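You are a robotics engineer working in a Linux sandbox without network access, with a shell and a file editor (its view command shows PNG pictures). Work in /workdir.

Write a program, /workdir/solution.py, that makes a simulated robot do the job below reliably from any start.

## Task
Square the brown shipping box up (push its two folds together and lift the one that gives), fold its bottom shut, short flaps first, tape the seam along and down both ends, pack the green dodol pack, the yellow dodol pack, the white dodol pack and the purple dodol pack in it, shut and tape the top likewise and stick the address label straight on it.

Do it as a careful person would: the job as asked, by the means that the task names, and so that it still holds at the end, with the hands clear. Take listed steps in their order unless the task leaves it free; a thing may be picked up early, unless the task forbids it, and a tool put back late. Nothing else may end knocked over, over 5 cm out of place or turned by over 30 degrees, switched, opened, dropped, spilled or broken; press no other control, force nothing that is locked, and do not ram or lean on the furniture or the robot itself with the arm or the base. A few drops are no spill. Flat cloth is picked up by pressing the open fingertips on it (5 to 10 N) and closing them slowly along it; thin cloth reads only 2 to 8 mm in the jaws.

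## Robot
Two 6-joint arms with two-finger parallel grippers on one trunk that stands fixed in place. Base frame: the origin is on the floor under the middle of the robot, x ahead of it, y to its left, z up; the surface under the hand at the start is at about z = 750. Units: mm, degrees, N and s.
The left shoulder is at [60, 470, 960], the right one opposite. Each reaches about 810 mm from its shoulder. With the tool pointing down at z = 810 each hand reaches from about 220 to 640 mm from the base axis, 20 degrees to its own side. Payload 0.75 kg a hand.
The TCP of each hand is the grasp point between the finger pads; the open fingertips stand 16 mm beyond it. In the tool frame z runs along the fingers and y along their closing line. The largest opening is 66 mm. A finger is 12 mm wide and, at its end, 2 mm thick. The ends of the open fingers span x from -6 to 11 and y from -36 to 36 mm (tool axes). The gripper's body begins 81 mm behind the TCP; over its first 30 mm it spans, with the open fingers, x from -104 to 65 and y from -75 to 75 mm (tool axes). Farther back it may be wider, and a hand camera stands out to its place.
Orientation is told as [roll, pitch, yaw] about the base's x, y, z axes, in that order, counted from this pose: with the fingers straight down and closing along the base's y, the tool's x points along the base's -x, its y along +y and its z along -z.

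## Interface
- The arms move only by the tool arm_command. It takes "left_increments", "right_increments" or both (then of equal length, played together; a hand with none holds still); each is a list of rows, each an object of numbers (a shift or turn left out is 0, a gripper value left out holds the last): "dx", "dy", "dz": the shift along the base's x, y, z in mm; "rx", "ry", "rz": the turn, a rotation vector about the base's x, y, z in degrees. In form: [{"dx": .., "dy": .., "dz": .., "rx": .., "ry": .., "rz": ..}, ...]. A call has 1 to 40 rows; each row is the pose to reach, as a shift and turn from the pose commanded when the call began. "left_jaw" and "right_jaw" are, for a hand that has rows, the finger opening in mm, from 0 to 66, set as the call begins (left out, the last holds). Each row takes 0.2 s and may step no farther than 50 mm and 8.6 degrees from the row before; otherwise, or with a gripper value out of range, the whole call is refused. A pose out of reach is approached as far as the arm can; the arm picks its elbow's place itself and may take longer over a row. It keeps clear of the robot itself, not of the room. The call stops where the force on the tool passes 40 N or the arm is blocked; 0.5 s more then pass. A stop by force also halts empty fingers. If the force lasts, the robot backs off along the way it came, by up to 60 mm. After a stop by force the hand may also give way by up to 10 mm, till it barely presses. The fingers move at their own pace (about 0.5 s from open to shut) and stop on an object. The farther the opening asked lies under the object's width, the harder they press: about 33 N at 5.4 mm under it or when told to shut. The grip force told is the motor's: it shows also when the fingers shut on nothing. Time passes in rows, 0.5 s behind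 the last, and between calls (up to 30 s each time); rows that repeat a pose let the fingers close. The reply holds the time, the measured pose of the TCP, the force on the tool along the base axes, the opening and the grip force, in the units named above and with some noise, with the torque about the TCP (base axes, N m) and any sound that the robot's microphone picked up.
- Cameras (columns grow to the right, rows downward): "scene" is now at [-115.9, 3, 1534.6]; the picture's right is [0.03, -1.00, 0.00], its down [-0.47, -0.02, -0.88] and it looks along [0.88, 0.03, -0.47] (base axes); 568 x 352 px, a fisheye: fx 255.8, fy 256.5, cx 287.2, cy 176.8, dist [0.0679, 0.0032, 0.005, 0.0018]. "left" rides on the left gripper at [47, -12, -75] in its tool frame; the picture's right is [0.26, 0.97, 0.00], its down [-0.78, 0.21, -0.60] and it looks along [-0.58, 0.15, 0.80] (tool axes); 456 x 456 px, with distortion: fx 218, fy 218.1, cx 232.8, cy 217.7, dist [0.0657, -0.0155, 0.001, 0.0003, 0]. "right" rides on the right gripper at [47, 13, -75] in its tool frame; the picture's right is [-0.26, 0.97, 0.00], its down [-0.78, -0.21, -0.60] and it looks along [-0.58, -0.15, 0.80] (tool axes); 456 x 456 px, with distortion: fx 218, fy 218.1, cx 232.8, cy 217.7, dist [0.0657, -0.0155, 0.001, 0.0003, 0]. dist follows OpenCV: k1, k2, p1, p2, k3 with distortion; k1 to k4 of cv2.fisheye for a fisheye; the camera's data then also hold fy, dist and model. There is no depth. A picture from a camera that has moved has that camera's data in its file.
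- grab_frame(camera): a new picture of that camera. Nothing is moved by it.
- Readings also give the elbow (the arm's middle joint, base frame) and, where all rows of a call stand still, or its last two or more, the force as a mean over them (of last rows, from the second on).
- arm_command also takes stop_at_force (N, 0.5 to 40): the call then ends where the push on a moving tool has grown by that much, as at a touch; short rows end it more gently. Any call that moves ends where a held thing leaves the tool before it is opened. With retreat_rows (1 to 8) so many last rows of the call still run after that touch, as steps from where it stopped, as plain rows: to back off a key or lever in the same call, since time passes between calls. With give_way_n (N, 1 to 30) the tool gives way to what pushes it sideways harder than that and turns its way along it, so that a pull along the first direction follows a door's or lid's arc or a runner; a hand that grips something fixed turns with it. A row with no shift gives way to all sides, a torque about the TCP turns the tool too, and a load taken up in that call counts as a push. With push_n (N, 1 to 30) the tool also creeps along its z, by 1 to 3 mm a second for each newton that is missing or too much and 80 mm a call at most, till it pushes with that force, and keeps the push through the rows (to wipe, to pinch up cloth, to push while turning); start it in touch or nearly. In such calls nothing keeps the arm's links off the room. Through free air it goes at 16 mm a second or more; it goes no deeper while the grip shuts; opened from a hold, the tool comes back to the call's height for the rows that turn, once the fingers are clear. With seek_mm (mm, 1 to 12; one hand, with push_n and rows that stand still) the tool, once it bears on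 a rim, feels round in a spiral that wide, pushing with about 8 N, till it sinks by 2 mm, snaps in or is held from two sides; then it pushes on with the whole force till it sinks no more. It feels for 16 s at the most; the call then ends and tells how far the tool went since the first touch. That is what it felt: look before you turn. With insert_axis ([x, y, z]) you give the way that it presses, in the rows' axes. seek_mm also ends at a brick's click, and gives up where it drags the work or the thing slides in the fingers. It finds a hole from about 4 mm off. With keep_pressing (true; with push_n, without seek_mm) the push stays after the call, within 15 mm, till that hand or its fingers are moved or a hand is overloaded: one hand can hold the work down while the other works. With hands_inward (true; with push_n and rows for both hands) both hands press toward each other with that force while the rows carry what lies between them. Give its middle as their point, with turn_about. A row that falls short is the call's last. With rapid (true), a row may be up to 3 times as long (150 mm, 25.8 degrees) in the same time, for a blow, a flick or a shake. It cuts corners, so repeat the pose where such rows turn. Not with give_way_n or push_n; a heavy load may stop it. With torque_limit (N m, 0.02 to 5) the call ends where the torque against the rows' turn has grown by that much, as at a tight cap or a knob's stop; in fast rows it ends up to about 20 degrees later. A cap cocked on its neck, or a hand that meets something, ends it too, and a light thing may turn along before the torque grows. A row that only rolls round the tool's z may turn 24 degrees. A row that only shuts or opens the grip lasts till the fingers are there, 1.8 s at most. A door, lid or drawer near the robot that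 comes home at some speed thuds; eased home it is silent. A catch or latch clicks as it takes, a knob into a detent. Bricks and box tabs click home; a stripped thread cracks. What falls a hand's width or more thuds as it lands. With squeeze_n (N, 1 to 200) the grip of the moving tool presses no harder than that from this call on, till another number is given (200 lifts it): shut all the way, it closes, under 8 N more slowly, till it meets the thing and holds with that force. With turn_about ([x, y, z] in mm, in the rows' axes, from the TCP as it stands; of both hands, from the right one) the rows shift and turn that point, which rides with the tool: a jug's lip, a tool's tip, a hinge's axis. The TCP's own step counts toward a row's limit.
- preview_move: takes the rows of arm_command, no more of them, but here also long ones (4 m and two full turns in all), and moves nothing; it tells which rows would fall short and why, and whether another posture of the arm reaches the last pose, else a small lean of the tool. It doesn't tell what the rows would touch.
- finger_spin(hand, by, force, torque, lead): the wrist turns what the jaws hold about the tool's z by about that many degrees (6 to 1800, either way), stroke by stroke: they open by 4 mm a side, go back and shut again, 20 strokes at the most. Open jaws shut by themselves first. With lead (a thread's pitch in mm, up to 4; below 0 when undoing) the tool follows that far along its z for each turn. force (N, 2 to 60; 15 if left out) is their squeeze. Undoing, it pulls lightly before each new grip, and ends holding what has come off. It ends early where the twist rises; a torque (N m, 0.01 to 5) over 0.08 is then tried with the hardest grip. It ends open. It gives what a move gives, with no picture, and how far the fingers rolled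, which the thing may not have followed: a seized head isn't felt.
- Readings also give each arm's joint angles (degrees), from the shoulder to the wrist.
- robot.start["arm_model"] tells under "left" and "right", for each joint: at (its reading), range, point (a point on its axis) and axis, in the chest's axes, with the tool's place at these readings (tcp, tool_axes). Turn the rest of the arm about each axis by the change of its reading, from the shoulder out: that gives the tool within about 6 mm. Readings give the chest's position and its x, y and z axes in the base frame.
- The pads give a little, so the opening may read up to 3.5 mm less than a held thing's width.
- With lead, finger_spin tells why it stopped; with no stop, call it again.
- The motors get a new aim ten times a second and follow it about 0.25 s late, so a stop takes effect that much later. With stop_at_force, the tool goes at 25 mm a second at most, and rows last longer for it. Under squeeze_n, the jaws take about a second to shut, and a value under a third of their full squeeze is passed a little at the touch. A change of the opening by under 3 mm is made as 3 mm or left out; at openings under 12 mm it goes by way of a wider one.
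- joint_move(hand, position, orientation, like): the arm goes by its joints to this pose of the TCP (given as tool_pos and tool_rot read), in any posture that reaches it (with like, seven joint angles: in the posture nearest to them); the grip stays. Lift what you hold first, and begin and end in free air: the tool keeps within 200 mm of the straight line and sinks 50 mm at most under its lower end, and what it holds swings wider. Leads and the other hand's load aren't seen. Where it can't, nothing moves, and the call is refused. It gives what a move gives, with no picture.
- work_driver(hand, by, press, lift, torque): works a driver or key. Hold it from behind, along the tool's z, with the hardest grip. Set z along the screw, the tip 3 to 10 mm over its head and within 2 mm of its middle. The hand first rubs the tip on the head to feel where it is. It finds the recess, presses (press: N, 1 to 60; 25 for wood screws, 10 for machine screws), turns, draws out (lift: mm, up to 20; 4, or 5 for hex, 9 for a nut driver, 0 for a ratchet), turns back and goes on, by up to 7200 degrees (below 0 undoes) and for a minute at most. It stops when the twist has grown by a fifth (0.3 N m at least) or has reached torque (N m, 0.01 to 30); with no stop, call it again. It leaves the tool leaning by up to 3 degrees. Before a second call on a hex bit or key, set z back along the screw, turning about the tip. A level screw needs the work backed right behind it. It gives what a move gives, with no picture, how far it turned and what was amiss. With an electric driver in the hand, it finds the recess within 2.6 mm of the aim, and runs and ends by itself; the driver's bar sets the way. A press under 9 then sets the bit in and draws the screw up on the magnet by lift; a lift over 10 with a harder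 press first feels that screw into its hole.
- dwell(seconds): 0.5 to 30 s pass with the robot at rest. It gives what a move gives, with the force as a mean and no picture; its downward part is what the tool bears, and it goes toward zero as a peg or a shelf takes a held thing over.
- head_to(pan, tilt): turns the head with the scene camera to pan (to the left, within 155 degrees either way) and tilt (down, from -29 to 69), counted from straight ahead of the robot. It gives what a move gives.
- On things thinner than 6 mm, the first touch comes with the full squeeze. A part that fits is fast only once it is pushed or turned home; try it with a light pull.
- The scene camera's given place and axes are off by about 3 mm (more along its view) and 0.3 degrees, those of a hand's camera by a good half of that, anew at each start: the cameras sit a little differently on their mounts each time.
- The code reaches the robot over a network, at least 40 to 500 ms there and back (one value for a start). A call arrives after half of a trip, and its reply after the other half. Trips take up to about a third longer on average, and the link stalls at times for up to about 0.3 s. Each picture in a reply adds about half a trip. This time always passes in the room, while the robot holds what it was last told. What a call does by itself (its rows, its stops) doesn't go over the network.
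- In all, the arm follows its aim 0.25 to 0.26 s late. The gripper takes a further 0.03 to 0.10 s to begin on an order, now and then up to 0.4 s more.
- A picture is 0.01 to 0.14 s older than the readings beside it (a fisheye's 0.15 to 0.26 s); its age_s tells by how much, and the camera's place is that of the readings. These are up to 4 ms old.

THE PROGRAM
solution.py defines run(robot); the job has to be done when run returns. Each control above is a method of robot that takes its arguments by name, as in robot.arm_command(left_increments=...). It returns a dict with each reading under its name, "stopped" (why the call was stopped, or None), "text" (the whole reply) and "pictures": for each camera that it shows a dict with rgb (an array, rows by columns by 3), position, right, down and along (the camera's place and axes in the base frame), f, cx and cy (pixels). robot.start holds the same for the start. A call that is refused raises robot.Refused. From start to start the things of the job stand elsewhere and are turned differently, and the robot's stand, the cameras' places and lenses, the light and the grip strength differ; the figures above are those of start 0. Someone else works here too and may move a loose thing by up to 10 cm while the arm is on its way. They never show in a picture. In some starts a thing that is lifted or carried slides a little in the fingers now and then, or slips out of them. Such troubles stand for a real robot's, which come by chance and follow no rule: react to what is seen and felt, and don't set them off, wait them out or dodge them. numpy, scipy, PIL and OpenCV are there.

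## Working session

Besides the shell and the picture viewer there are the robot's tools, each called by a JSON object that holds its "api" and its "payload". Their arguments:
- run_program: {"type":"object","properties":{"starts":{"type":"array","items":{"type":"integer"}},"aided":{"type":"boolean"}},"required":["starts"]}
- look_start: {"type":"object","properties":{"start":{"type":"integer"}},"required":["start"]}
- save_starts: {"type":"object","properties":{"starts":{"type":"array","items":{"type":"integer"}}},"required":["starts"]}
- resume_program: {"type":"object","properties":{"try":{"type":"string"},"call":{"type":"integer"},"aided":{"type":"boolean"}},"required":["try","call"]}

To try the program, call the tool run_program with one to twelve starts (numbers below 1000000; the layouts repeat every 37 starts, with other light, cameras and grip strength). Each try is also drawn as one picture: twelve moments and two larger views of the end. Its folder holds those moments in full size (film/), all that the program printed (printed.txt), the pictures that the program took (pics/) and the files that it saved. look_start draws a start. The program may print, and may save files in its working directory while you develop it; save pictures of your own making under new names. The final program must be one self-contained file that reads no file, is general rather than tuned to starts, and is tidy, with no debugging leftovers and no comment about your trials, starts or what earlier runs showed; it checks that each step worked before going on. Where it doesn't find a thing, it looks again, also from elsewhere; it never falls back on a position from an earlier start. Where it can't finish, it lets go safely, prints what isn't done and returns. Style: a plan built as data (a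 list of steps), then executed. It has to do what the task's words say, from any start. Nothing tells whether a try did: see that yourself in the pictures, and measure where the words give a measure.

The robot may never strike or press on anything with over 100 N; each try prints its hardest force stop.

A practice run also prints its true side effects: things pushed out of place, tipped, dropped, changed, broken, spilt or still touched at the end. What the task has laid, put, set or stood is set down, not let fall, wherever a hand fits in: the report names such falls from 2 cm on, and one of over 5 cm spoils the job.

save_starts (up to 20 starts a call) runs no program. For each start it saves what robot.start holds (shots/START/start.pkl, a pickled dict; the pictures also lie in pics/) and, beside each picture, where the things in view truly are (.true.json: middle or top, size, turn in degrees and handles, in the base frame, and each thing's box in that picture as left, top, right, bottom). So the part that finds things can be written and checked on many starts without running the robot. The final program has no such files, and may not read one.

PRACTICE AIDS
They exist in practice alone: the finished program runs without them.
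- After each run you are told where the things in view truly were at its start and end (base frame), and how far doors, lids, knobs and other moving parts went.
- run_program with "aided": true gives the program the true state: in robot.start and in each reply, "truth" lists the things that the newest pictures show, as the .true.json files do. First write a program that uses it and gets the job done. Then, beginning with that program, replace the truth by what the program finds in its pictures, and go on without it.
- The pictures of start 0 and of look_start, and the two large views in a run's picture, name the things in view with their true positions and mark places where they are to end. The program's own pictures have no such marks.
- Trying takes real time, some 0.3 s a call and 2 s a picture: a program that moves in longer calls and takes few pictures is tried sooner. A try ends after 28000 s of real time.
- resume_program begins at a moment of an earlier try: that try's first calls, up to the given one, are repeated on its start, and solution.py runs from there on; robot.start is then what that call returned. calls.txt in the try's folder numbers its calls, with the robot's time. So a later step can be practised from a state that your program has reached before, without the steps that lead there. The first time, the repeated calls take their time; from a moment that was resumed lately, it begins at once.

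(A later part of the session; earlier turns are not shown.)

```bash
cd /workdir && ls && wc -l prog/*
```

```text
__pycache__
at.py
bd.sh
dev.py
dry.py
dryall.sh
ed.py
exp
final.sh
mk.sh
mont.py
old
pics
prog
rp.py
runs
shots
solution.py
src
start0
tables.json
tables0.json
v
    17 prog/00_head.py
   252 prog/10_geometry.py
   214 prog/20_shapes.py
   246 prog/30_arms.py
   307 prog/40_view.py
   271 prog/50_world.py
   394 prog/60_paths.py
   184 prog/70_room.py
   442 prog/80_steps.py
    46 prog/90_run.py
   120 prog/95_debug.py
    49 prog/96_devrun.py
  2542 total
```

```bash
cd /workdir && cat bd.sh final.sh dryall.sh ed.py && cat prog/00_head.py prog/10_geometry.py
```

```text
#!/bin/bash
# dev build: bd.sh FIRST UPTO [run whose state FIRST is loaded] [extra file]
cd /workdir
{ cat prog/[0-8]*.py prog/90_*.py prog/95_debug.py prog/96_devrun.py
  echo; echo "FIRST, UPTO, VERBOSE, TRIES = $1, $2, ${V:-1}, ${T:-2}"
  if [ -n "$3" ] && [ "$3" != - ]; then printf 'STATE = "/workdir/runs/%s/state%02d.pkl"\n' $3 ${S:-$1}; else echo "STATE = None"; fi
  [ -n "$4" ] && cat $4; } > solution.py
python3 -m py_compile solution.py && echo built; if [ -n "$3" ] && [ "$3" != - ]; then python3 at.py $3 ${S:-$1}; fi
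#!/bin/bash
cd /workdir; cat prog/[0-8]*.py prog/90_*.py | python3 -c "
import sys; print(sys.stdin.read().rstrip())" > solution.py; python3 -m py_compile solution.py && wc -l solution.py
#!/bin/bash
cd /workdir; export OMP_NUM_THREADS=1 OPENBLAS_NUM_THREADS=1
python3 dry.py $1 $(seq 0 2 36) > v/d0.txt 2>&1 & python3 dry.py $1 $(seq 1 2 35) > v/d1.txt 2>&1; wait; sort -n v/d0.txt v/d1.txt > v/dry.txt
import re
def sub(f,a,b,n=1):
    f=[x for x in __import__('glob').glob('/workdir/prog/%s*'%f)][0]
    s=open(f).read(); assert s.count(a)>=1,(f,a); open(f,'w').write(s.replace(a,b) if n==0 else s.replace(a,b,n))
def fn(f,name,text):
    """replaces a top-level function or a method (with its indentation) by text"""
    f=[x for x in __import__('glob').glob('/workdir/prog/%s*'%f)][0]
    s=open(f).read(); m=re.search(r'^( *)def %s\(.*?\n(?=\n*(?:^\1\S|^\S|\Z))(?<!,\n)'%name,s,re.M|re.S); assert m,(f,name)
    rest=s[m.end():]
    open(f,'w').write(s[:m.start()]+(text.strip('\n')+'\n'+rest if text.strip() else rest.lstrip('\n')))
"""Squares a flat shipping box up, shuts and tapes its bottom, packs it, shuts and tapes its top and labels it."""

import contextlib
import functools
import itertools
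import math
import re

import cv2
import numpy as np
from scipy.spatial.transform import Rotation


class Failed(Exception):
    """A step did not work."""


# ---------------------------------------------------------------- geometry (mm, degrees)

X, Y, UP = np.eye(3)
SIDE = {"left": 1.0, "right": -1.0}
OTHER = {"left": "right", "right": "left"}


def vec(*v):
    return np.array(v, float)


def norm(v):
    return math.sqrt(np.dot(v, v))


def unit(v):
    return np.asarray(v, float) / norm(v)


def sin(degrees):
    return math.sin(math.radians(degrees))


def cos(degrees):
    return math.cos(math.radians(degrees))


def atan(y, x):
    return math.degrees(math.atan2(y, x))


def acos(x):
    return math.degrees(math.acos(max(-1.0, min(1.0, x))))


def wrap(degrees, period=360.0):
    return (degrees + period / 2) % period - period / 2


def cross(a, b):
    return vec(a[1] * b[2] - a[2] * b[1], a[2] * b[0] - a[0] * b[2], a[0] * b[1] - a[1] * b[0])


def from_rotvec(v):
    return cv2.Rodrigues(np.radians(np.asarray(v, float)))[0]


def rotvec(R):
    return np.degrees(cv2.Rodrigues(np.ascontiguousarray(R))[0].ravel())


def rot(axis, degrees):
    return from_rotvec(unit(axis) * degrees)


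def pose(R=None, p=None):
    T = np.eye(4)
    if R is not None:
        T[:3, :3] = R
    if p is not None:
        T[:3, 3] = p
    return T


def level(x, y, z, yaw):
    return pose(rot(UP, yaw), (x, y, z))


def small_move(p):
    """The pose of three turns and three shifts."""
    return pose(from_rotvec(p[:3]), p[3:6])


def yaw_of(T):
    return atan(T[1, 0], T[0, 0])


def inv(T):
    return pose(T[:3, :3].T, -T[:3, :3].T @ T[:3, 3])


def apply(T, points):
    return np.asarray(points, float) @ T[:3, :3].T + T[:3, 3]


def shifted(T, d):
    return pose(T[:3, :3], T[:3, 3] + d)


def raised(T, height):
    return shifted(T, UP * height)


def backed(T, distance):
    return shifted(T, -distance * T[:3, 2])


def blend(A, B, t):
    R = from_rotvec(t * rotvec(B[:3, :3] @ A[:3, :3].T)) @ A[:3, :3]
    return pose(R, A[:3, 3] + t * (B[:3, 3] - A[:3, 3]))


def gap(A, B):
    """Distance and angle between two poses."""
    return norm(A[:3, 3] - B[:3, 3]), acos(((A[:3, :3] * B[:3, :3]).sum() - 1) / 2)


def lean(bearing, tilt):
    """The direction that leans from straight down toward a bearing."""
    return vec(cos(bearing) * sin(tilt), sin(bearing) * sin(tilt), -cos(tilt))


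def tool_axes(along, closing):
    """Axes of a tool whose fingers point `along` and close as nearly as can be along `closing`."""
    z = unit(along)
    y = unit(closing - z * np.dot(closing, z))
    return np.column_stack([cross(y, z), y, z])


def touching(R, point, part):
    """The tool pose with axes R that has its point `part` on `point`."""
    return pose(R, point - R @ np.asarray(part, float))


def pushing(place):
    """A place on a path is a pose, or a pose and the force to push with there."""
    return place if isinstance(place, tuple) else (place, np.zeros(3))


def spaced(starts, paths, step, turn):
    """The paths of one or two hands cut into rows of pose and push that keep in step with each other."""
    rows, at = {h: [] for h in paths}, {h: pushing(place) for h, place in starts.items()}
    for i in range(max(map(len, paths.values()))):
        to = {h: pushing(p[min(i, len(p) - 1)]) for h, p in paths.items()}
        n = math.ceil(max(max(*np.divide(gap(at[h][0], to[h][0]), (step, turn)), norm(at[h][1] - to[h][1]) / 3, 1)
                          for h in paths))
        for h in paths:
            rows[h] += [(blend(at[h][0], to[h][0], k / n), at[h][1] + k / n * (to[h][1] - at[h][1]))
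                        for k in range(1, n + 1)]
        at = to
    return rows


def whole(path):
    """A path is a dict of named legs, each a list of places."""
    return [place for leg in path.values() for place in leg]


def along(path, step=30.0, turn=7.0):
    """Closely spaced poses of one path."""
    poses = [pushing(place)[0] for place in path]
    return [T for T, _ in spaced({0: poses[0]}, {0: poses}, step, turn)[0]]


# ---------------------------------------------------------------- arm kinematics

UPPER_ARM, UPPER_ARM_BEND, FOREARM, HAND_LENGTH = 305.9, 11.31, 300.0, 199.8
JOINT_LOW = vec(-175, -104, 22, -175, -105, -175)
JOINT_HIGH = vec(175, 70, 178, 175, 126, 175)
TOOL_DOWN = np.diag([-1.0, 1.0, -1.0])


def turn_zy(a, b):
    """A turn about z, then one about the turned y."""
    ca, sa, cb, sb = cos(a), sin(a), cos(b), sin(b)
    return np.array([[ca * cb, -sa, ca * sb], [sa * cb, ca, sa * sb], [-sb, 0, cb]])


def joint_margin(q):
    return float(min((q - JOINT_LOW).min(), (JOINT_HIGH - q).min()))


class Chain:
    """The links and the six joints of an arm."""

    def __init__(self, hand):
        self.hand, self.sign, self.shoulder = hand, -SIDE[hand], vec(59.7, 470 * SIDE[hand], 960)

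    def forward(self, q):
        """Tool pose, elbow and wrist."""
        s = self.sign
        elbow = self.shoulder + turn_zy(s * q[0], q[1] + UPPER_ARM_BEND)[:, 2] * UPPER_ARM
        R = turn_zy(s * q[0], q[1] + q[2])
        wrist = elbow + R[:, 2] * FOREARM
        R = R @ turn_zy(s * q[3], q[4]) @ turn_zy(s * q[5], 0)
        return pose(R, wrist + R[:, 2] * HAND_LENGTH), elbow, wrist

    def tool(self, q):
        return self.forward(q)[0]

    def postures(self, T):
        """Both wrist postures for a tool pose, within the joints' ranges or not; none if it is too far."""
        s, w = self.sign, T[:3, 3] - T[:3, 2] * HAND_LENGTH - self.shoulder
        d = norm(w)
        if not 60 < d < UPPER_ARM + FOREARM:
            return []
        swing = atan(w[1], w[0])
        q1 = acos(w[2] / d) - acos((UPPER_ARM ** 2 + d * d - FOREARM ** 2) / (2 * UPPER_ARM * d)) - UPPER_ARM_BEND
        q2 = 180 - acos((UPPER_ARM ** 2 + FOREARM ** 2 - d * d) / (2 * UPPER_ARM * FOREARM)) + UPPER_ARM_BEND
        M = turn_zy(swing, q1 + q2).T @ T[:3, :3]
        a, b, c = atan(M[1, 2], M[0, 2]), acos(M[2, 2]), atan(M[2, 1], -M[2, 0])
        return [vec(s * swing, q1, q2, s * a, b, s * c),
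                vec(s * swing, q1, q2, s * wrap(a + 180), -b, s * wrap(c + 180))]

    def nearest(self, T, like):
        return min(self.postures(T), key=lambda q: np.abs(wrap(q - like))[3:].sum(), default=None)

    def follow(self, poses, q, margin=1.5):
        """Joint angles along closely spaced poses from the posture q on; None where the arm cannot follow."""
        course = []
        for T in poses:
            last, q = q, self.nearest(T, q)
            if q is None or joint_margin(q) < margin or np.abs(q - last).max() > 45:
                return None
            course.append(q)
        return course

    def courses(self, path, margin=3.0):
        """The ways in which the joints can take the tool along a path, clear of their limits and a straight wrist."""
        if not all(self.postures(pushing(place)[0]) for place in path):
            return []
        poses = along(path)
        courses = [self.follow(poses, q, margin) for q in self.postures(poses[0])]
        return [course for course in courses if course and min(abs(q[4]) for q in course) > margin + 2]

    def torques(self, q, load, push, tip):
        """What each joint bears (N m) with a held `load` (kg, middle) while the tool's point `tip` pushes."""
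        T, elbow, wrist = self.forward(q)
        s, shoulder = self.sign, self.shoulder
        pitch, forearm = rot(UP, s * q[0])[:, 1], unit(wrist - elbow)
        axes = np.array([s * UP, pitch, pitch, s * forearm, rot(forearm, s * q[3]) @ pitch, s * T[:3, 2]])
        origins = np.array([shoulder, shoulder, elbow, wrist, wrist, wrist])
        torques, weight = np.zeros(6), -9.81 * UP
        for force, at, joints in ((0.8 * weight, shoulder + 0.75 * (elbow - shoulder), 2),
                                  (0.75 * weight, elbow + 0.55 * (wrist - elbow), 3),
                                  (0.9 * weight, apply(T, (-8, 0, -120)), 6),
                                  (load[0] * weight, apply(T, load[1]), 6), (-push, apply(T, tip), 6)):
            torques[:joints] += (axes[:joints] * np.cross((at - origins[:joints]) / 1000, force)).sum(1)
        return torques

    def clearance(self, course, points, obstacles, needed=-math.inf):
        """How near the points of the hand, and the forearm, come to the obstacles; gives up once below `needed`."""
        least = math.inf
        for q in course:
            T, elbow, wrist = self.forward(q)
            least = min(least, obstacles.clearance(apply(T, points)),
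                        obstacles.clearance(np.linspace(elbow, wrist, 12), 90) - 32)
            if least < needed:
                break
        return least
```

```bash
cd /workdir && cat prog/20_shapes.py prog/30_arms.py
```

```text
# ---------------------------------------------------------------- shapes of the things and of the robot

class Solids:
    """Blocks and cylinders (round about their own z), each with middle, axes, half sizes and colour."""

    def __init__(self, middles, axes, sizes, colours, rounds=None):
        self.middles, self.axes = np.reshape(middles, (-1, 3)), np.reshape(axes, (-1, 3, 3))
        self.sizes, self.colours = np.reshape(sizes, (-1, 3)), list(colours)
        self.rounds = np.zeros(len(self.colours), bool) if rounds is None else np.array(rounds, bool)

    def __add__(self, other):
        return Solids(np.r_[self.middles, other.middles], np.r_[self.axes, other.axes], np.r_[self.sizes, other.sizes],
                      self.colours + other.colours, np.r_[self.rounds, other.rounds])

    def __getitem__(self, index):
        return Solids(self.middles[index], self.axes[index], self.sizes[index], np.array(self.colours)[index],
                      self.rounds[index])

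    def at(self, T):
        return Solids(apply(T, self.middles), T[:3, :3] @ self.axes, self.sizes, self.colours, self.rounds)

    def grown(self, by):
        return Solids(self.middles, self.axes, self.sizes + by, self.colours, self.rounds)

    def place(self, index, local):
        """Points given as fractions of the half sizes of the solids `index`."""
        return self.middles[index] + np.einsum("nij,nj->ni", self.axes[index], local * self.sizes[index])

    def points(self, pitch=16.0):
        """Points all over the surfaces."""
        index, local = [], []
        for i, size in enumerate(self.sizes):
            grid = np.array(list(itertools.product(*(np.linspace(-1, 1, math.ceil(2 * s / pitch) + 1) for s in size))))
            grid = grid[np.abs(grid).max(1) == 1]
            if self.rounds[i]:
                grid[:, :2] /= np.maximum(np.hypot(grid[:, 0], grid[:, 1]), 1)[:, None]
            index += [i] * len(grid)
            local.append(grid)
        return self.place(index, np.concatenate(local))

    def distance(self, points):
        """From each point to the nearest solid; below zero inside."""
        local = np.abs((points - self.middles[:, None]) @ self.axes)
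        local[self.rounds, :, 0] = np.hypot(local[self.rounds, :, 0], local[self.rounds, :, 1])
        local[self.rounds, :, 1] = 0
        d = local - self.sizes[:, None]
        return (np.sqrt((np.maximum(d, 0) ** 2).sum(-1)) + np.minimum(d.max(-1), 0)).min(0, initial=np.inf)

    def clearance(self, points, enough=60.0):
        """The least distance of any of the points, counted up to `enough`."""
        low, high = points.min(0) - enough, points.max(0) + enough
        extent = np.einsum("pij,pj->pi", np.abs(self.axes), self.sizes)
        near = ((self.middles + extent > low) & (self.middles - extent < high)).all(1)
        return min(enough, self[near].distance(points).min()) if near.any() else enough

    def hits(self, origin, rays):
        """How far each ray goes till it meets each solid (rays by solids); infinite where it misses."""
        o = ((origin - self.middles)[:, None] @ self.axes)
        d = rays @ self.axes
        d[np.abs(d) < 1e-9] = 1e-9
        a, b = (-self.sizes[:, None] - o) / d, (self.sizes[:, None] - o) / d
        near, far = np.minimum(a, b).max(-1), np.maximum(a, b).min(-1)
        for i in np.flatnonzero(self.rounds):
            slope, half = (d[i, :, :2] ** 2).sum(1), d[i, :, :2] @ o[i, 0, :2]
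            root = half ** 2 - slope * (o[i, 0, :2] @ o[i, 0, :2] - self.sizes[i, 0] ** 2)
            near[i] = np.where(root > 0, np.maximum(near[i], (-half - np.sqrt(np.abs(root))) / slope), np.inf)
            far[i] = np.minimum(far[i], (-half + np.sqrt(np.abs(root))) / slope)
        return np.where((near <= far) & (near > 0), near, np.inf).T


def block(colour, low, high):
    return Solids(np.add(low, high) / 2, np.eye(3), np.subtract(high, low) / 2, [colour])


def cylinder(colour, x, y, radius, low, high):
    return Solids((x, y, (low + high) / 2), np.eye(3), (radius, radius, (high - low) / 2), [colour], [True])


def link(start, end, radius):
    axes = tool_axes(end - start, cross(end - start, vec(0.01, 0.02, 1)))
    return Solids((start + end) / 2, axes, (radius, radius, norm(end - start) / 2 + radius / 2), ["robot"], [True])


NOTHING = Solids([], [], [], [])
BENCH_Z, DECK_Z, DECK_EDGE = 750.0, 834.0, 180.0
BENCH = block("bench", (220, -1500, 700), (1200, 900, BENCH_Z))
STAND = (block("deck", (-300, -620, 700), (DECK_EDGE, 620, DECK_Z)) + block("robot", (-300, -60, 700), (-190, 60, 1600))
         + cylinder("robot", 60, 470, 65, 800, 1000) + cylinder("robot", 60, -470, 65, 800, 1000))

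# The hand, in the tool's frame. Its fingers taper to a thin tip.
TIP = vec(3.5, 0, 16)
HAND_BODY = (block("robot", (-30, -75, -105), (15, 75, -75)) + block("robot", (30, -34, -97), (65, 34, -68))
             + block("robot", (-104, -25, -140), (-40, 25, -81)) + block("robot", (-40, -35, -215), (35, 35, -105)))
HAND_BODY_POINTS = HAND_BODY.points()
FINGER_LEVELS = (16, 8, 0, -10, -20, -30, -42, -55, -68)
CAMERA_IN_TOOL = {hand: pose(tool_axes(vec(-0.58, 0.15 * s, 0.8), vec(-0.78, 0.21 * s, -0.6)), (47, -12.5 * s, -75))
                  for hand, s in SIDE.items()}


def finger_section(z):
    """Least x, greatest x and thickness of a finger at this z of the tool."""
    return (np.interp(-z, (-16, 52), (-4, -32)), np.interp(-z, (-16, 52), (11, 31)),
            np.interp(-z, (-16, 30, 55), (2, 20, 25)))


def hand_points(opening):
    fingers = [(x, s * (opening / 2 + y), z) for z in FINGER_LEVELS for low, high, thick in [finger_section(z)]
               for x in np.linspace(low, high, 2 if z > 0 else 4) for y in (0, thick) for s in (-1, 1)]
    return np.r_[fingers, HAND_BODY_POINTS]


def hand_solids(opening):
    solids = HAND_BODY
    for outer, inner in zip(FINGER_LEVELS, FINGER_LEVELS[1:]):
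        low, high, thick = finger_section(inner)
        solids = (solids + block("robot", (low, opening / 2, inner), (high, opening / 2 + thick, outer))
                  + block("robot", (low, -opening / 2 - thick, inner), (high, -opening / 2, outer)))
    return solids


# The box: four walls and eight flaps. Standing, its x runs along the seam, away from the robot.
LENGTH, WIDTH, BOARD, FLAP, SLOT = 220.0, 160.0, 3.5, 81.0, 3.0
RIGHT, NEAR, LEFT, FAR = range(4)
HALF_HEIGHT, OUTWARD = vec(48, 44, 48, 44), np.array([-Y, -X, Y, X])
OPEN, SHUT = np.zeros(4), np.full(4, 90.0)


def box_solids(square, lower, upper):
    """The box about its middle. `square` is 90 once it is squared up; a flap is at 0 in line with its wall."""
    across, outward = vec(-cos(square), sin(square), 0), vec(sin(square), cos(square), 0)
    normal = np.array([-Y, -outward, Y, outward])
    middle = np.array([-across * WIDTH, -X * LENGTH, across * WIDTH, X * LENGTH]) / 2 + normal * BOARD / 2
    lengthwise, up = np.array([X, across, X, across]), np.tile(UP, (4, 1))
    half, thin = vec(LENGTH, WIDTH, LENGTH, WIDTH) / 2, np.full(4, BOARD / 2)
    middles, axes, sizes = [middle], [np.stack([lengthwise, up, normal], -1)], [np.c_[half, HALF_HEIGHT, thin]]
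    for flaps, sign in ((lower, -1), (upper, 1)):
        t = np.radians(flaps)[:, None]
        out, face = sign * up * np.cos(t) - normal * np.sin(t), normal * np.cos(t) + sign * up * np.sin(t)
        middles.append(middle + sign * up * HALF_HEIGHT[:, None] + out * FLAP / 2 + (face - normal) * BOARD / 2)
        axes.append(np.stack([lengthwise, out, face], -1))
        sizes.append(np.c_[half - SLOT, np.full(4, FLAP / 2), thin])
    return Solids(np.concatenate(middles), np.concatenate(axes), np.concatenate(sizes), ["card"] * 12)


class Box:
    """The box's stance ("lying", "bottom up" or "upright"), its place on the bench and how it is folded.

    Lying, the x of its place runs from the left fold to the right one; standing, `flaps` are the upper ones.
    """

    def __init__(self, stance, place, square=90.0, flaps=OPEN):
        self.stance, self.place, self.square, self.flaps = stance, place, square, np.array(flaps, float)

    def but(self, **changes):
        return Box(**dict(vars(self), **changes))

    def bent(self, change):
        return self.but(square=self.square + change[0], flaps=self.flaps + change[1:])

    def sprung(self, walls, angles):
        """The box with the flaps of these walls at any of these angles."""
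        choices = [angles if wall in walls else [angle] for wall, angle in enumerate(self.flaps)]
        return [self.but(flaps=flaps) for flaps in itertools.product(*choices)]

    @property
    def looseness(self):
        """How far the walls and the upper flaps may have moved unseen."""
        walls = self.stance != "upright" and self.square > 5 and self.flaps.min() < 70
        return 0.01 + np.r_[5 * walls, 8 * (self.flaps < 70) * (self.stance != "lying")]

    @property
    def frame(self):
        """Its middle in the frame of its place."""
        if self.stance == "lying":
            return pose(np.column_stack([-X, UP, Y]), UP * (BOARD + WIDTH / 2 * sin(self.square)))
        return pose(None, UP * (HALF_HEIGHT[0] + (FLAP if self.stance == "bottom up" else 2)))

    @property
    def middle(self):
        return self.place @ self.frame

    @property
    def lid(self):
        """The middle of the upper face, once that is shut."""
        return raised(self.middle, HALF_HEIGHT[0] + BOARD)

    def body(self):
        return box_solids(self.square, SHUT if self.stance == "upright" else OPEN, self.flaps)

    def shape(self):
        return self.body().at(self.frame)

    def solids(self):
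        return self.body().at(self.middle)


# A pack, the feeder and the gun have their frames on the bench under their middles; x is along the long side of a
# pack, into the feeder from its label's side, and toward the gun's roller.
PACK_SIZE = vec(85, 48, 36)
PACK_TOP = block("", (-36, -18, 36), (36, 18, 36.1)).points(5)
PACK_COLOURS = ("green", "yellow", "white", "purple")
FEEDER = block("slate", (-45, -60, 0), (60, 60, 73.7)) + block("steel", (-58, -50, 70), (-45, 50, 74.4))
LABEL = block("white", (-45, -30, -0.2), (45, 30, 0.2))
LABEL_POINTS = LABEL.grown(vec(-6, -6, 0)).points(8)
LABEL_ON_FEEDER = pose(None, (-37, 0, 75))
GUN = (cylinder("red", 35.5, 8, 36, 5, 55) + cylinder("tape", 35.5, 8, 54.5, 5, 53)
       + block("red", (-153, -28.8, 11), (-22, -7.2, 47)) + cylinder("black", 141, -50, 11, 4, 55)
       + block("steel", (-38, -38, 0), (130, 0, 3)) + block("steel", (85, -38, 0), (130, -22, 53)))
ROLLER = vec(141, -50, 29)
SHAPES = {colour: block(colour, PACK_SIZE * (-0.5, -0.5, 0), PACK_SIZE * (0.5, 0.5, 1)) for colour in PACK_COLOURS}
SHAPES.update(feeder=FEEDER + LABEL.at(LABEL_ON_FEEDER), gun=GUN, label=LABEL)
MASSES = dict(dict.fromkeys(PACK_COLOURS, 0.15), gun=0.4)


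# ---------------------------------------------------------------- moving soft arms accurately

SAG = vec(1.0, 0.19, 0.10, 0.7, 0.4, 1.5)
FRICTION = vec(0.19, 0.62, 0.25, 0.24, 0.33, 0.30)
FRICTION_PER_LOAD = vec(0, 0.07, 0.11, 0, 0, 0)
ROW_KEYS = ("dx", "dy", "dz", "rx", "ry", "rz")
REST, WORKING = vec(-10, -15, 85, 0, 95, 0), vec(35, 20, 85, 0, 75, 35)
NO_LOAD = (0.0, np.zeros(3))
WIDE_OPEN = 66.0


class Arm(Chain):
    """One arm: its calibration, what it holds, what it was last told and the joint angles it truly has."""

    def __init__(self, hand, reply):
        super().__init__(hand)
        self.nominal, self.offsets, self.mount = Chain(hand), np.zeros(6), np.eye(4)
        self.holds, self.in_hand, self.held, self.load = None, np.eye(4), None, NO_LOAD
        self.push, self.tip = np.zeros(3), TIP
        self.heading, self.bias = np.zeros(6), np.zeros((2, 6))
        self.read(reply)
        self.told, self.aim_q = self.read_T, self.q

    def read(self, reply):
        R = Rotation.from_euler("xyz", reply[self.hand + "_tool_rot"], degrees=True).as_matrix()
        self.read_T = pose(R @ TOOL_DOWN, reply[self.hand + "_tool_pos"])
        self.read_q = self.solve_reading(self.read_T, np.delete(np.array(reply[self.hand + "_joint angles"], float), 2))
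        self.opening = reply[self.hand + "_gripper_width"]
        self.pinches = self.opening > 0.5 and reply[self.hand + "_finger_force"] > 4

    def solve_reading(self, T, joints):
        q = self.nominal.nearest(T, joints)
        return q if q is not None and np.abs(q - joints).max() < 1.5 else joints

    def adjust(self, offsets, shift, mount):
        """Sets the calibration. The readings are about right in the middle of the work space, but for `shift`."""
        self.aim_q = self.aim_q + offsets - self.offsets
        self.offsets, self.mount = offsets, mount
        drift = self.nominal.tool(WORKING + offsets)[:3, 3] - self.nominal.tool(WORKING)[:3, 3]
        self.shoulder = self.nominal.shoulder - drift + shift

    @property
    def q(self):
        return self.read_q + self.offsets

    @property
    def T(self):
        return self.tool(self.q)

    @property
    def aim(self):
        return self.tool(self.aim_q)

    def solids(self, q=None):
        T, elbow, wrist = self.forward(self.q if q is None else q)
        return hand_solids(self.opening).at(T) + link(elbow, wrist, 32) + link(self.shoulder, elbow, 36)

    def points(self):
        """Points of the hand and of what it holds, in the tool's frame."""
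        return np.r_[hand_points(self.opening), self.held.points() if self.held else np.zeros((0, 3))]

    def hold(self, name, in_hand=None):
        """Notes what the hand holds, if anything, and its pose in the tool's frame."""
        self.holds, self.in_hand, self.held, self.load = name, in_hand, None, NO_LOAD
        if name:
            self.held = SHAPES[name].at(in_hand)
            self.load = (MASSES.get(name, 0.0), self.held.middles[0])

    def best_path(self, paths, points, obstacles, needed):
        """The path that keeps best clear of obstacles, limits and a straight wrist, and its first posture; or None."""
        found = []
        for rank, path in enumerate(paths):
            for course in self.courses(whole(path)):
                ease = min(15, *map(joint_margin, course)) + min(20, *(abs(q[4]) for q in course))
                found.append((ease - rank - np.abs(course[0] - self.aim_q).sum() / 50, path, course))
        best = (-math.inf, None)
        for ease, path, course in sorted(found, key=lambda option: -option[0]):
            if ease + 20 > best[0]:
                room = self.clearance(course, points, obstacles, needed)
                if room >= needed and ease + min(room, 20) > best[0]:
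                    best = (ease + min(room, 20), (path, course[0]))
        return best[1]

    def order(self, q, push):
        """The pose to tell the robot so that the joints come to rest at q, sag and friction allowed for."""
        self.heading = np.clip(self.heading + 2.5 * (q - self.aim_q), -1, 1)
        self.aim_q, self.push = q, push
        torques = self.torques(q, self.load, push, self.tip)
        told = q - self.offsets - SAG * torques + self.heading * (FRICTION + FRICTION_PER_LOAD * np.abs(torques))
        told += (self.bias[0] * (1 - self.heading) + self.bias[1] * (1 + self.heading)) / 2
        return self.nominal.tool(np.clip(told, JOINT_LOW - (0, 0, 3, 0, 0, 0) + 0.5, JOINT_HIGH - 0.5))

    def ways_out(self, q, obstacles, margin):
        """Straight moves from a posture into free air that come no nearer to anything; the shortest first."""
        T, points = self.tool(q), self.points()
        nearest = self.clearance([q], points, obstacles)
        found = [[]] if nearest >= margin else []
        home = unit((self.shoulder - T[:3, 3]) * (1, 1, 0))
        for back, up, homeward in ((0, 50, 0), (50, 0, 0), (0, 0, 60), (40, 60, 0), (0, 120, 0), (110, 0, 0),
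                                   (0, 100, 70), (0, 200, 0), (0, 180, 140)):
            course = self.follow(along([T, shifted(backed(T, back), UP * up + home * homeward)], 15), q)
            if (course and self.clearance(course[-1:], points, obstacles) >= margin
                    and self.clearance(course, points, obstacles) >= min(nearest, margin) - 2):
                found.append(course)
        return found

    def free_course(self, goal, obstacles, margin):
        """Joint angles that lead to a posture clear of the obstacles, or None."""
        start, points, rng = self.aim_q, self.points(), np.random.default_rng(0)
        outs, ins = self.ways_out(start, obstacles, margin), self.ways_out(goal, obstacles, margin)
        pairs = sorted(itertools.product(range(len(outs)), range(len(ins))), key=sum)
        tries = [(i, j, None) for i, j in pairs[:12]] + [(i, j, REST) for i, j in pairs[:6]]
        tries += [(i, j, None) for i, j in pairs[12:]]
        tries += [(*pairs[rng.integers(len(pairs))], (start + goal) / 2 + rng.normal((-10, -15, 0, 0, 0, 0), 25))
                  for _ in range(150 if pairs else 0)]
        for i, j, via in tries:
            if via is not None and joint_margin(via) < 3:
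                continue
            stops = [([start] + outs[i])[-1]] + ([] if via is None else [via]) + [([goal] + ins[j])[-1]]
            middle = [q for a, b in zip(stops, stops[1:]) for q in joint_line(a, b)]
            if self.clearance(middle[1::2] + middle[::2], points, obstacles, margin - 1) >= margin - 1:
                return outs[i] + middle + ([goal] + ins[j])[-2::-1]
        return None


def joint_line(a, b):
    """Closely spaced joint angles from one posture to another."""
    turn = np.abs(b - a)
    steps = max(turn @ vec(11, 10, 8, 3.5, 3.5, 1.5) / 45, turn[3:].sum() / 9, 1)
    return list(np.linspace(a, b, math.ceil(steps) + 1)[1:])


class Body:
    """Both arms, moved in true coordinates."""

    def __init__(self, robot):
        self.robot, self.reply = robot, robot.start
        self.arms = {hand: Arm(hand, robot.start) for hand in SIDE}
        self.sounds = []

    def __getitem__(self, hand):
        return self.arms[hand]

    def call(self, name, **arguments):
        try:
            self.reply = getattr(self.robot, name)(**arguments)
        except self.robot.Refused as refusal:
            raise Failed(f"the robot refused a move: {refusal}") from None
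        for arm in self.arms.values():
            arm.read(self.reply)
        self.sounds += re.findall(r"\w+", " ".join(re.findall(r"heard:(.*)", self.reply["text"])))
        return self.reply["stopped"]

    def wait(self, seconds):
        for left in np.arange(seconds, 0, -30.0):
            self.call("dwell", seconds=min(left, 30))

    def send(self, told, jaws=None, **options):
        """Plays told poses. After a stop the arms take their place as their aim, and the move counts as failed."""
        rows = spaced({h: self[h].told for h in told}, told, 48, 8.3)
        for k in range(0, len(next(iter(rows.values()))), 40):
            arguments = dict(options, **{h + "_jaw": float(opening) for h, opening in (jaws or {}).items()})
            for hand, places in rows.items():
                A, poses = self[hand].told, [T for T, _ in places[k:k + 40]]
                arguments[hand + "_increments"] = [
                    dict(zip(ROW_KEYS, map(float, np.r_[B[:3, 3] - A[:3, 3], rotvec(B[:3, :3] @ A[:3, :3].T)])))
                    for B in poses]
                self[hand].told = poses[-1]
            stopped = self.call("arm_command", **arguments)
            stopped = stopped or next(iter(re.findall(r"the arm would meet [^;]*|out of reach", self.reply["text"])[-1:]), None)
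            if stopped:
                for hand in rows:
                    self.swing(hand, self[hand].q)
                raise Failed(f"a move was stopped: {stopped}")

    def go(self, paths, jaws=None, step=36.0, turn=7.0, hold=0, **options):
        """Moves one or both hands along straight lines through the given places."""
        rows = spaced({h: (self[h].aim, self[h].push) for h in paths}, paths, step, turn)
        rows = {h: places + places[-1:] * hold for h, places in rows.items()}
        solved = {h: self[h].follow([T for T, _ in places], self[h].aim_q, 1) for h, places in rows.items()}
        for hand, course in solved.items():
            if course is None:
                raise Failed(f"the {hand} hand cannot follow a path to {rows[hand][-1][0][:3, 3].round()}")
        self.send({h: [self[h].order(q, push) for q, (_, push) in zip(solved[h], rows[h])] for h in rows},
                  jaws, **options)

    def play(self, paths, *legs, **options):
        """Moves one or both hands along these legs of their paths."""
        self.go({hand: [place for leg in legs for place in path[leg]] for hand, path in paths.items()}, **options)

    def play_till(self, paths, leg, sound, times=1):
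        """Moves along a leg place by place, till a sound has been heard so many times."""
        before = len(self.sounds)
        for places in zip(*(path[leg] for path in paths.values())):
            if self.sounds[before:].count(sound) < times:
                self.go({hand: [place] for hand, place in zip(paths, places)}, step=4, turn=3)

    def expect(self, hands, tolerance, trouble):
        """Checks that hands in touch with something got where they were sent."""
        if any(gap(self[hand].T, self[hand].aim)[0] > tolerance for hand in hands):
            raise Failed(trouble)

    def grip(self, hand, opening, squeeze=200):
        self.send({hand: [self[hand].told] * 2}, {hand: opening}, squeeze_n=squeeze)
        return self[hand].opening

    def swing(self, hand, q):
        """Goes by the joints; this also makes the told pose known exactly."""
        arm = self[hand]
        arm.aim_q = arm.q
        arm.told = arm.order(q, np.zeros(3))
        angles = Rotation.from_matrix(arm.told[:3, :3] @ TOOL_DOWN).as_euler("xyz", degrees=True)
        return self.call("joint_move", hand=hand, position=arm.told[:3, 3].tolist(), orientation=angles.tolist(),
                         like=np.insert(q, 2, 0).tolist())

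    def travel(self, hand, goal, obstacles):
        """Takes a hand through free air to a posture."""
        arm, other = self[hand], self[OTHER[hand]]
        obstacles = obstacles + other.solids().grown(8) + (other.held.at(other.T) if other.held else NOTHING)
        for margin in (25, 12):
            course = arm.free_course(goal, obstacles, margin)
            if course:
                break
        else:
            raise Failed(f"no free way for the {hand} hand to {arm.tool(goal)[:3, 3].round()}")
        # Rows cannot lead through a straight wrist, so that part goes by the joints, a few steps at a time.
        straight = [min(abs(a[4]), abs(b[4])) < 9 or a[4] * b[4] < 0 for a, b in zip([arm.aim_q] + course, course)]
        for by_joints, part in itertools.groupby(zip(straight, course), key=lambda pair: pair[0]):
            part = [q for _, q in part]
            if not by_joints:
                self.send({hand: [arm.order(q, np.zeros(3)) for q in part]})
            elif any(self.swing(hand, q) for q in part[::-4][::-1]):
                self.swing(hand, arm.q)
                raise Failed(f"the {hand} hand was stopped on its way")
        self.settle(hand)

    def settle(self, *hands):
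        """After a move in free air: learns from what error remains, for the moves to come."""
        for hand in hands:
            arm = self[hand]
            if gap(arm.T, arm.aim)[0] > 14 or np.abs(arm.aim_q - arm.q).max() > 25:
                self.swing(hand, arm.q)
                raise Failed(f"the {hand} hand did not get to its place")
            arm.bias += 0.5 * np.clip(arm.aim_q - arm.q, -0.5, 0.5) * [arm.heading < -0.8, arm.heading > 0.8]
```

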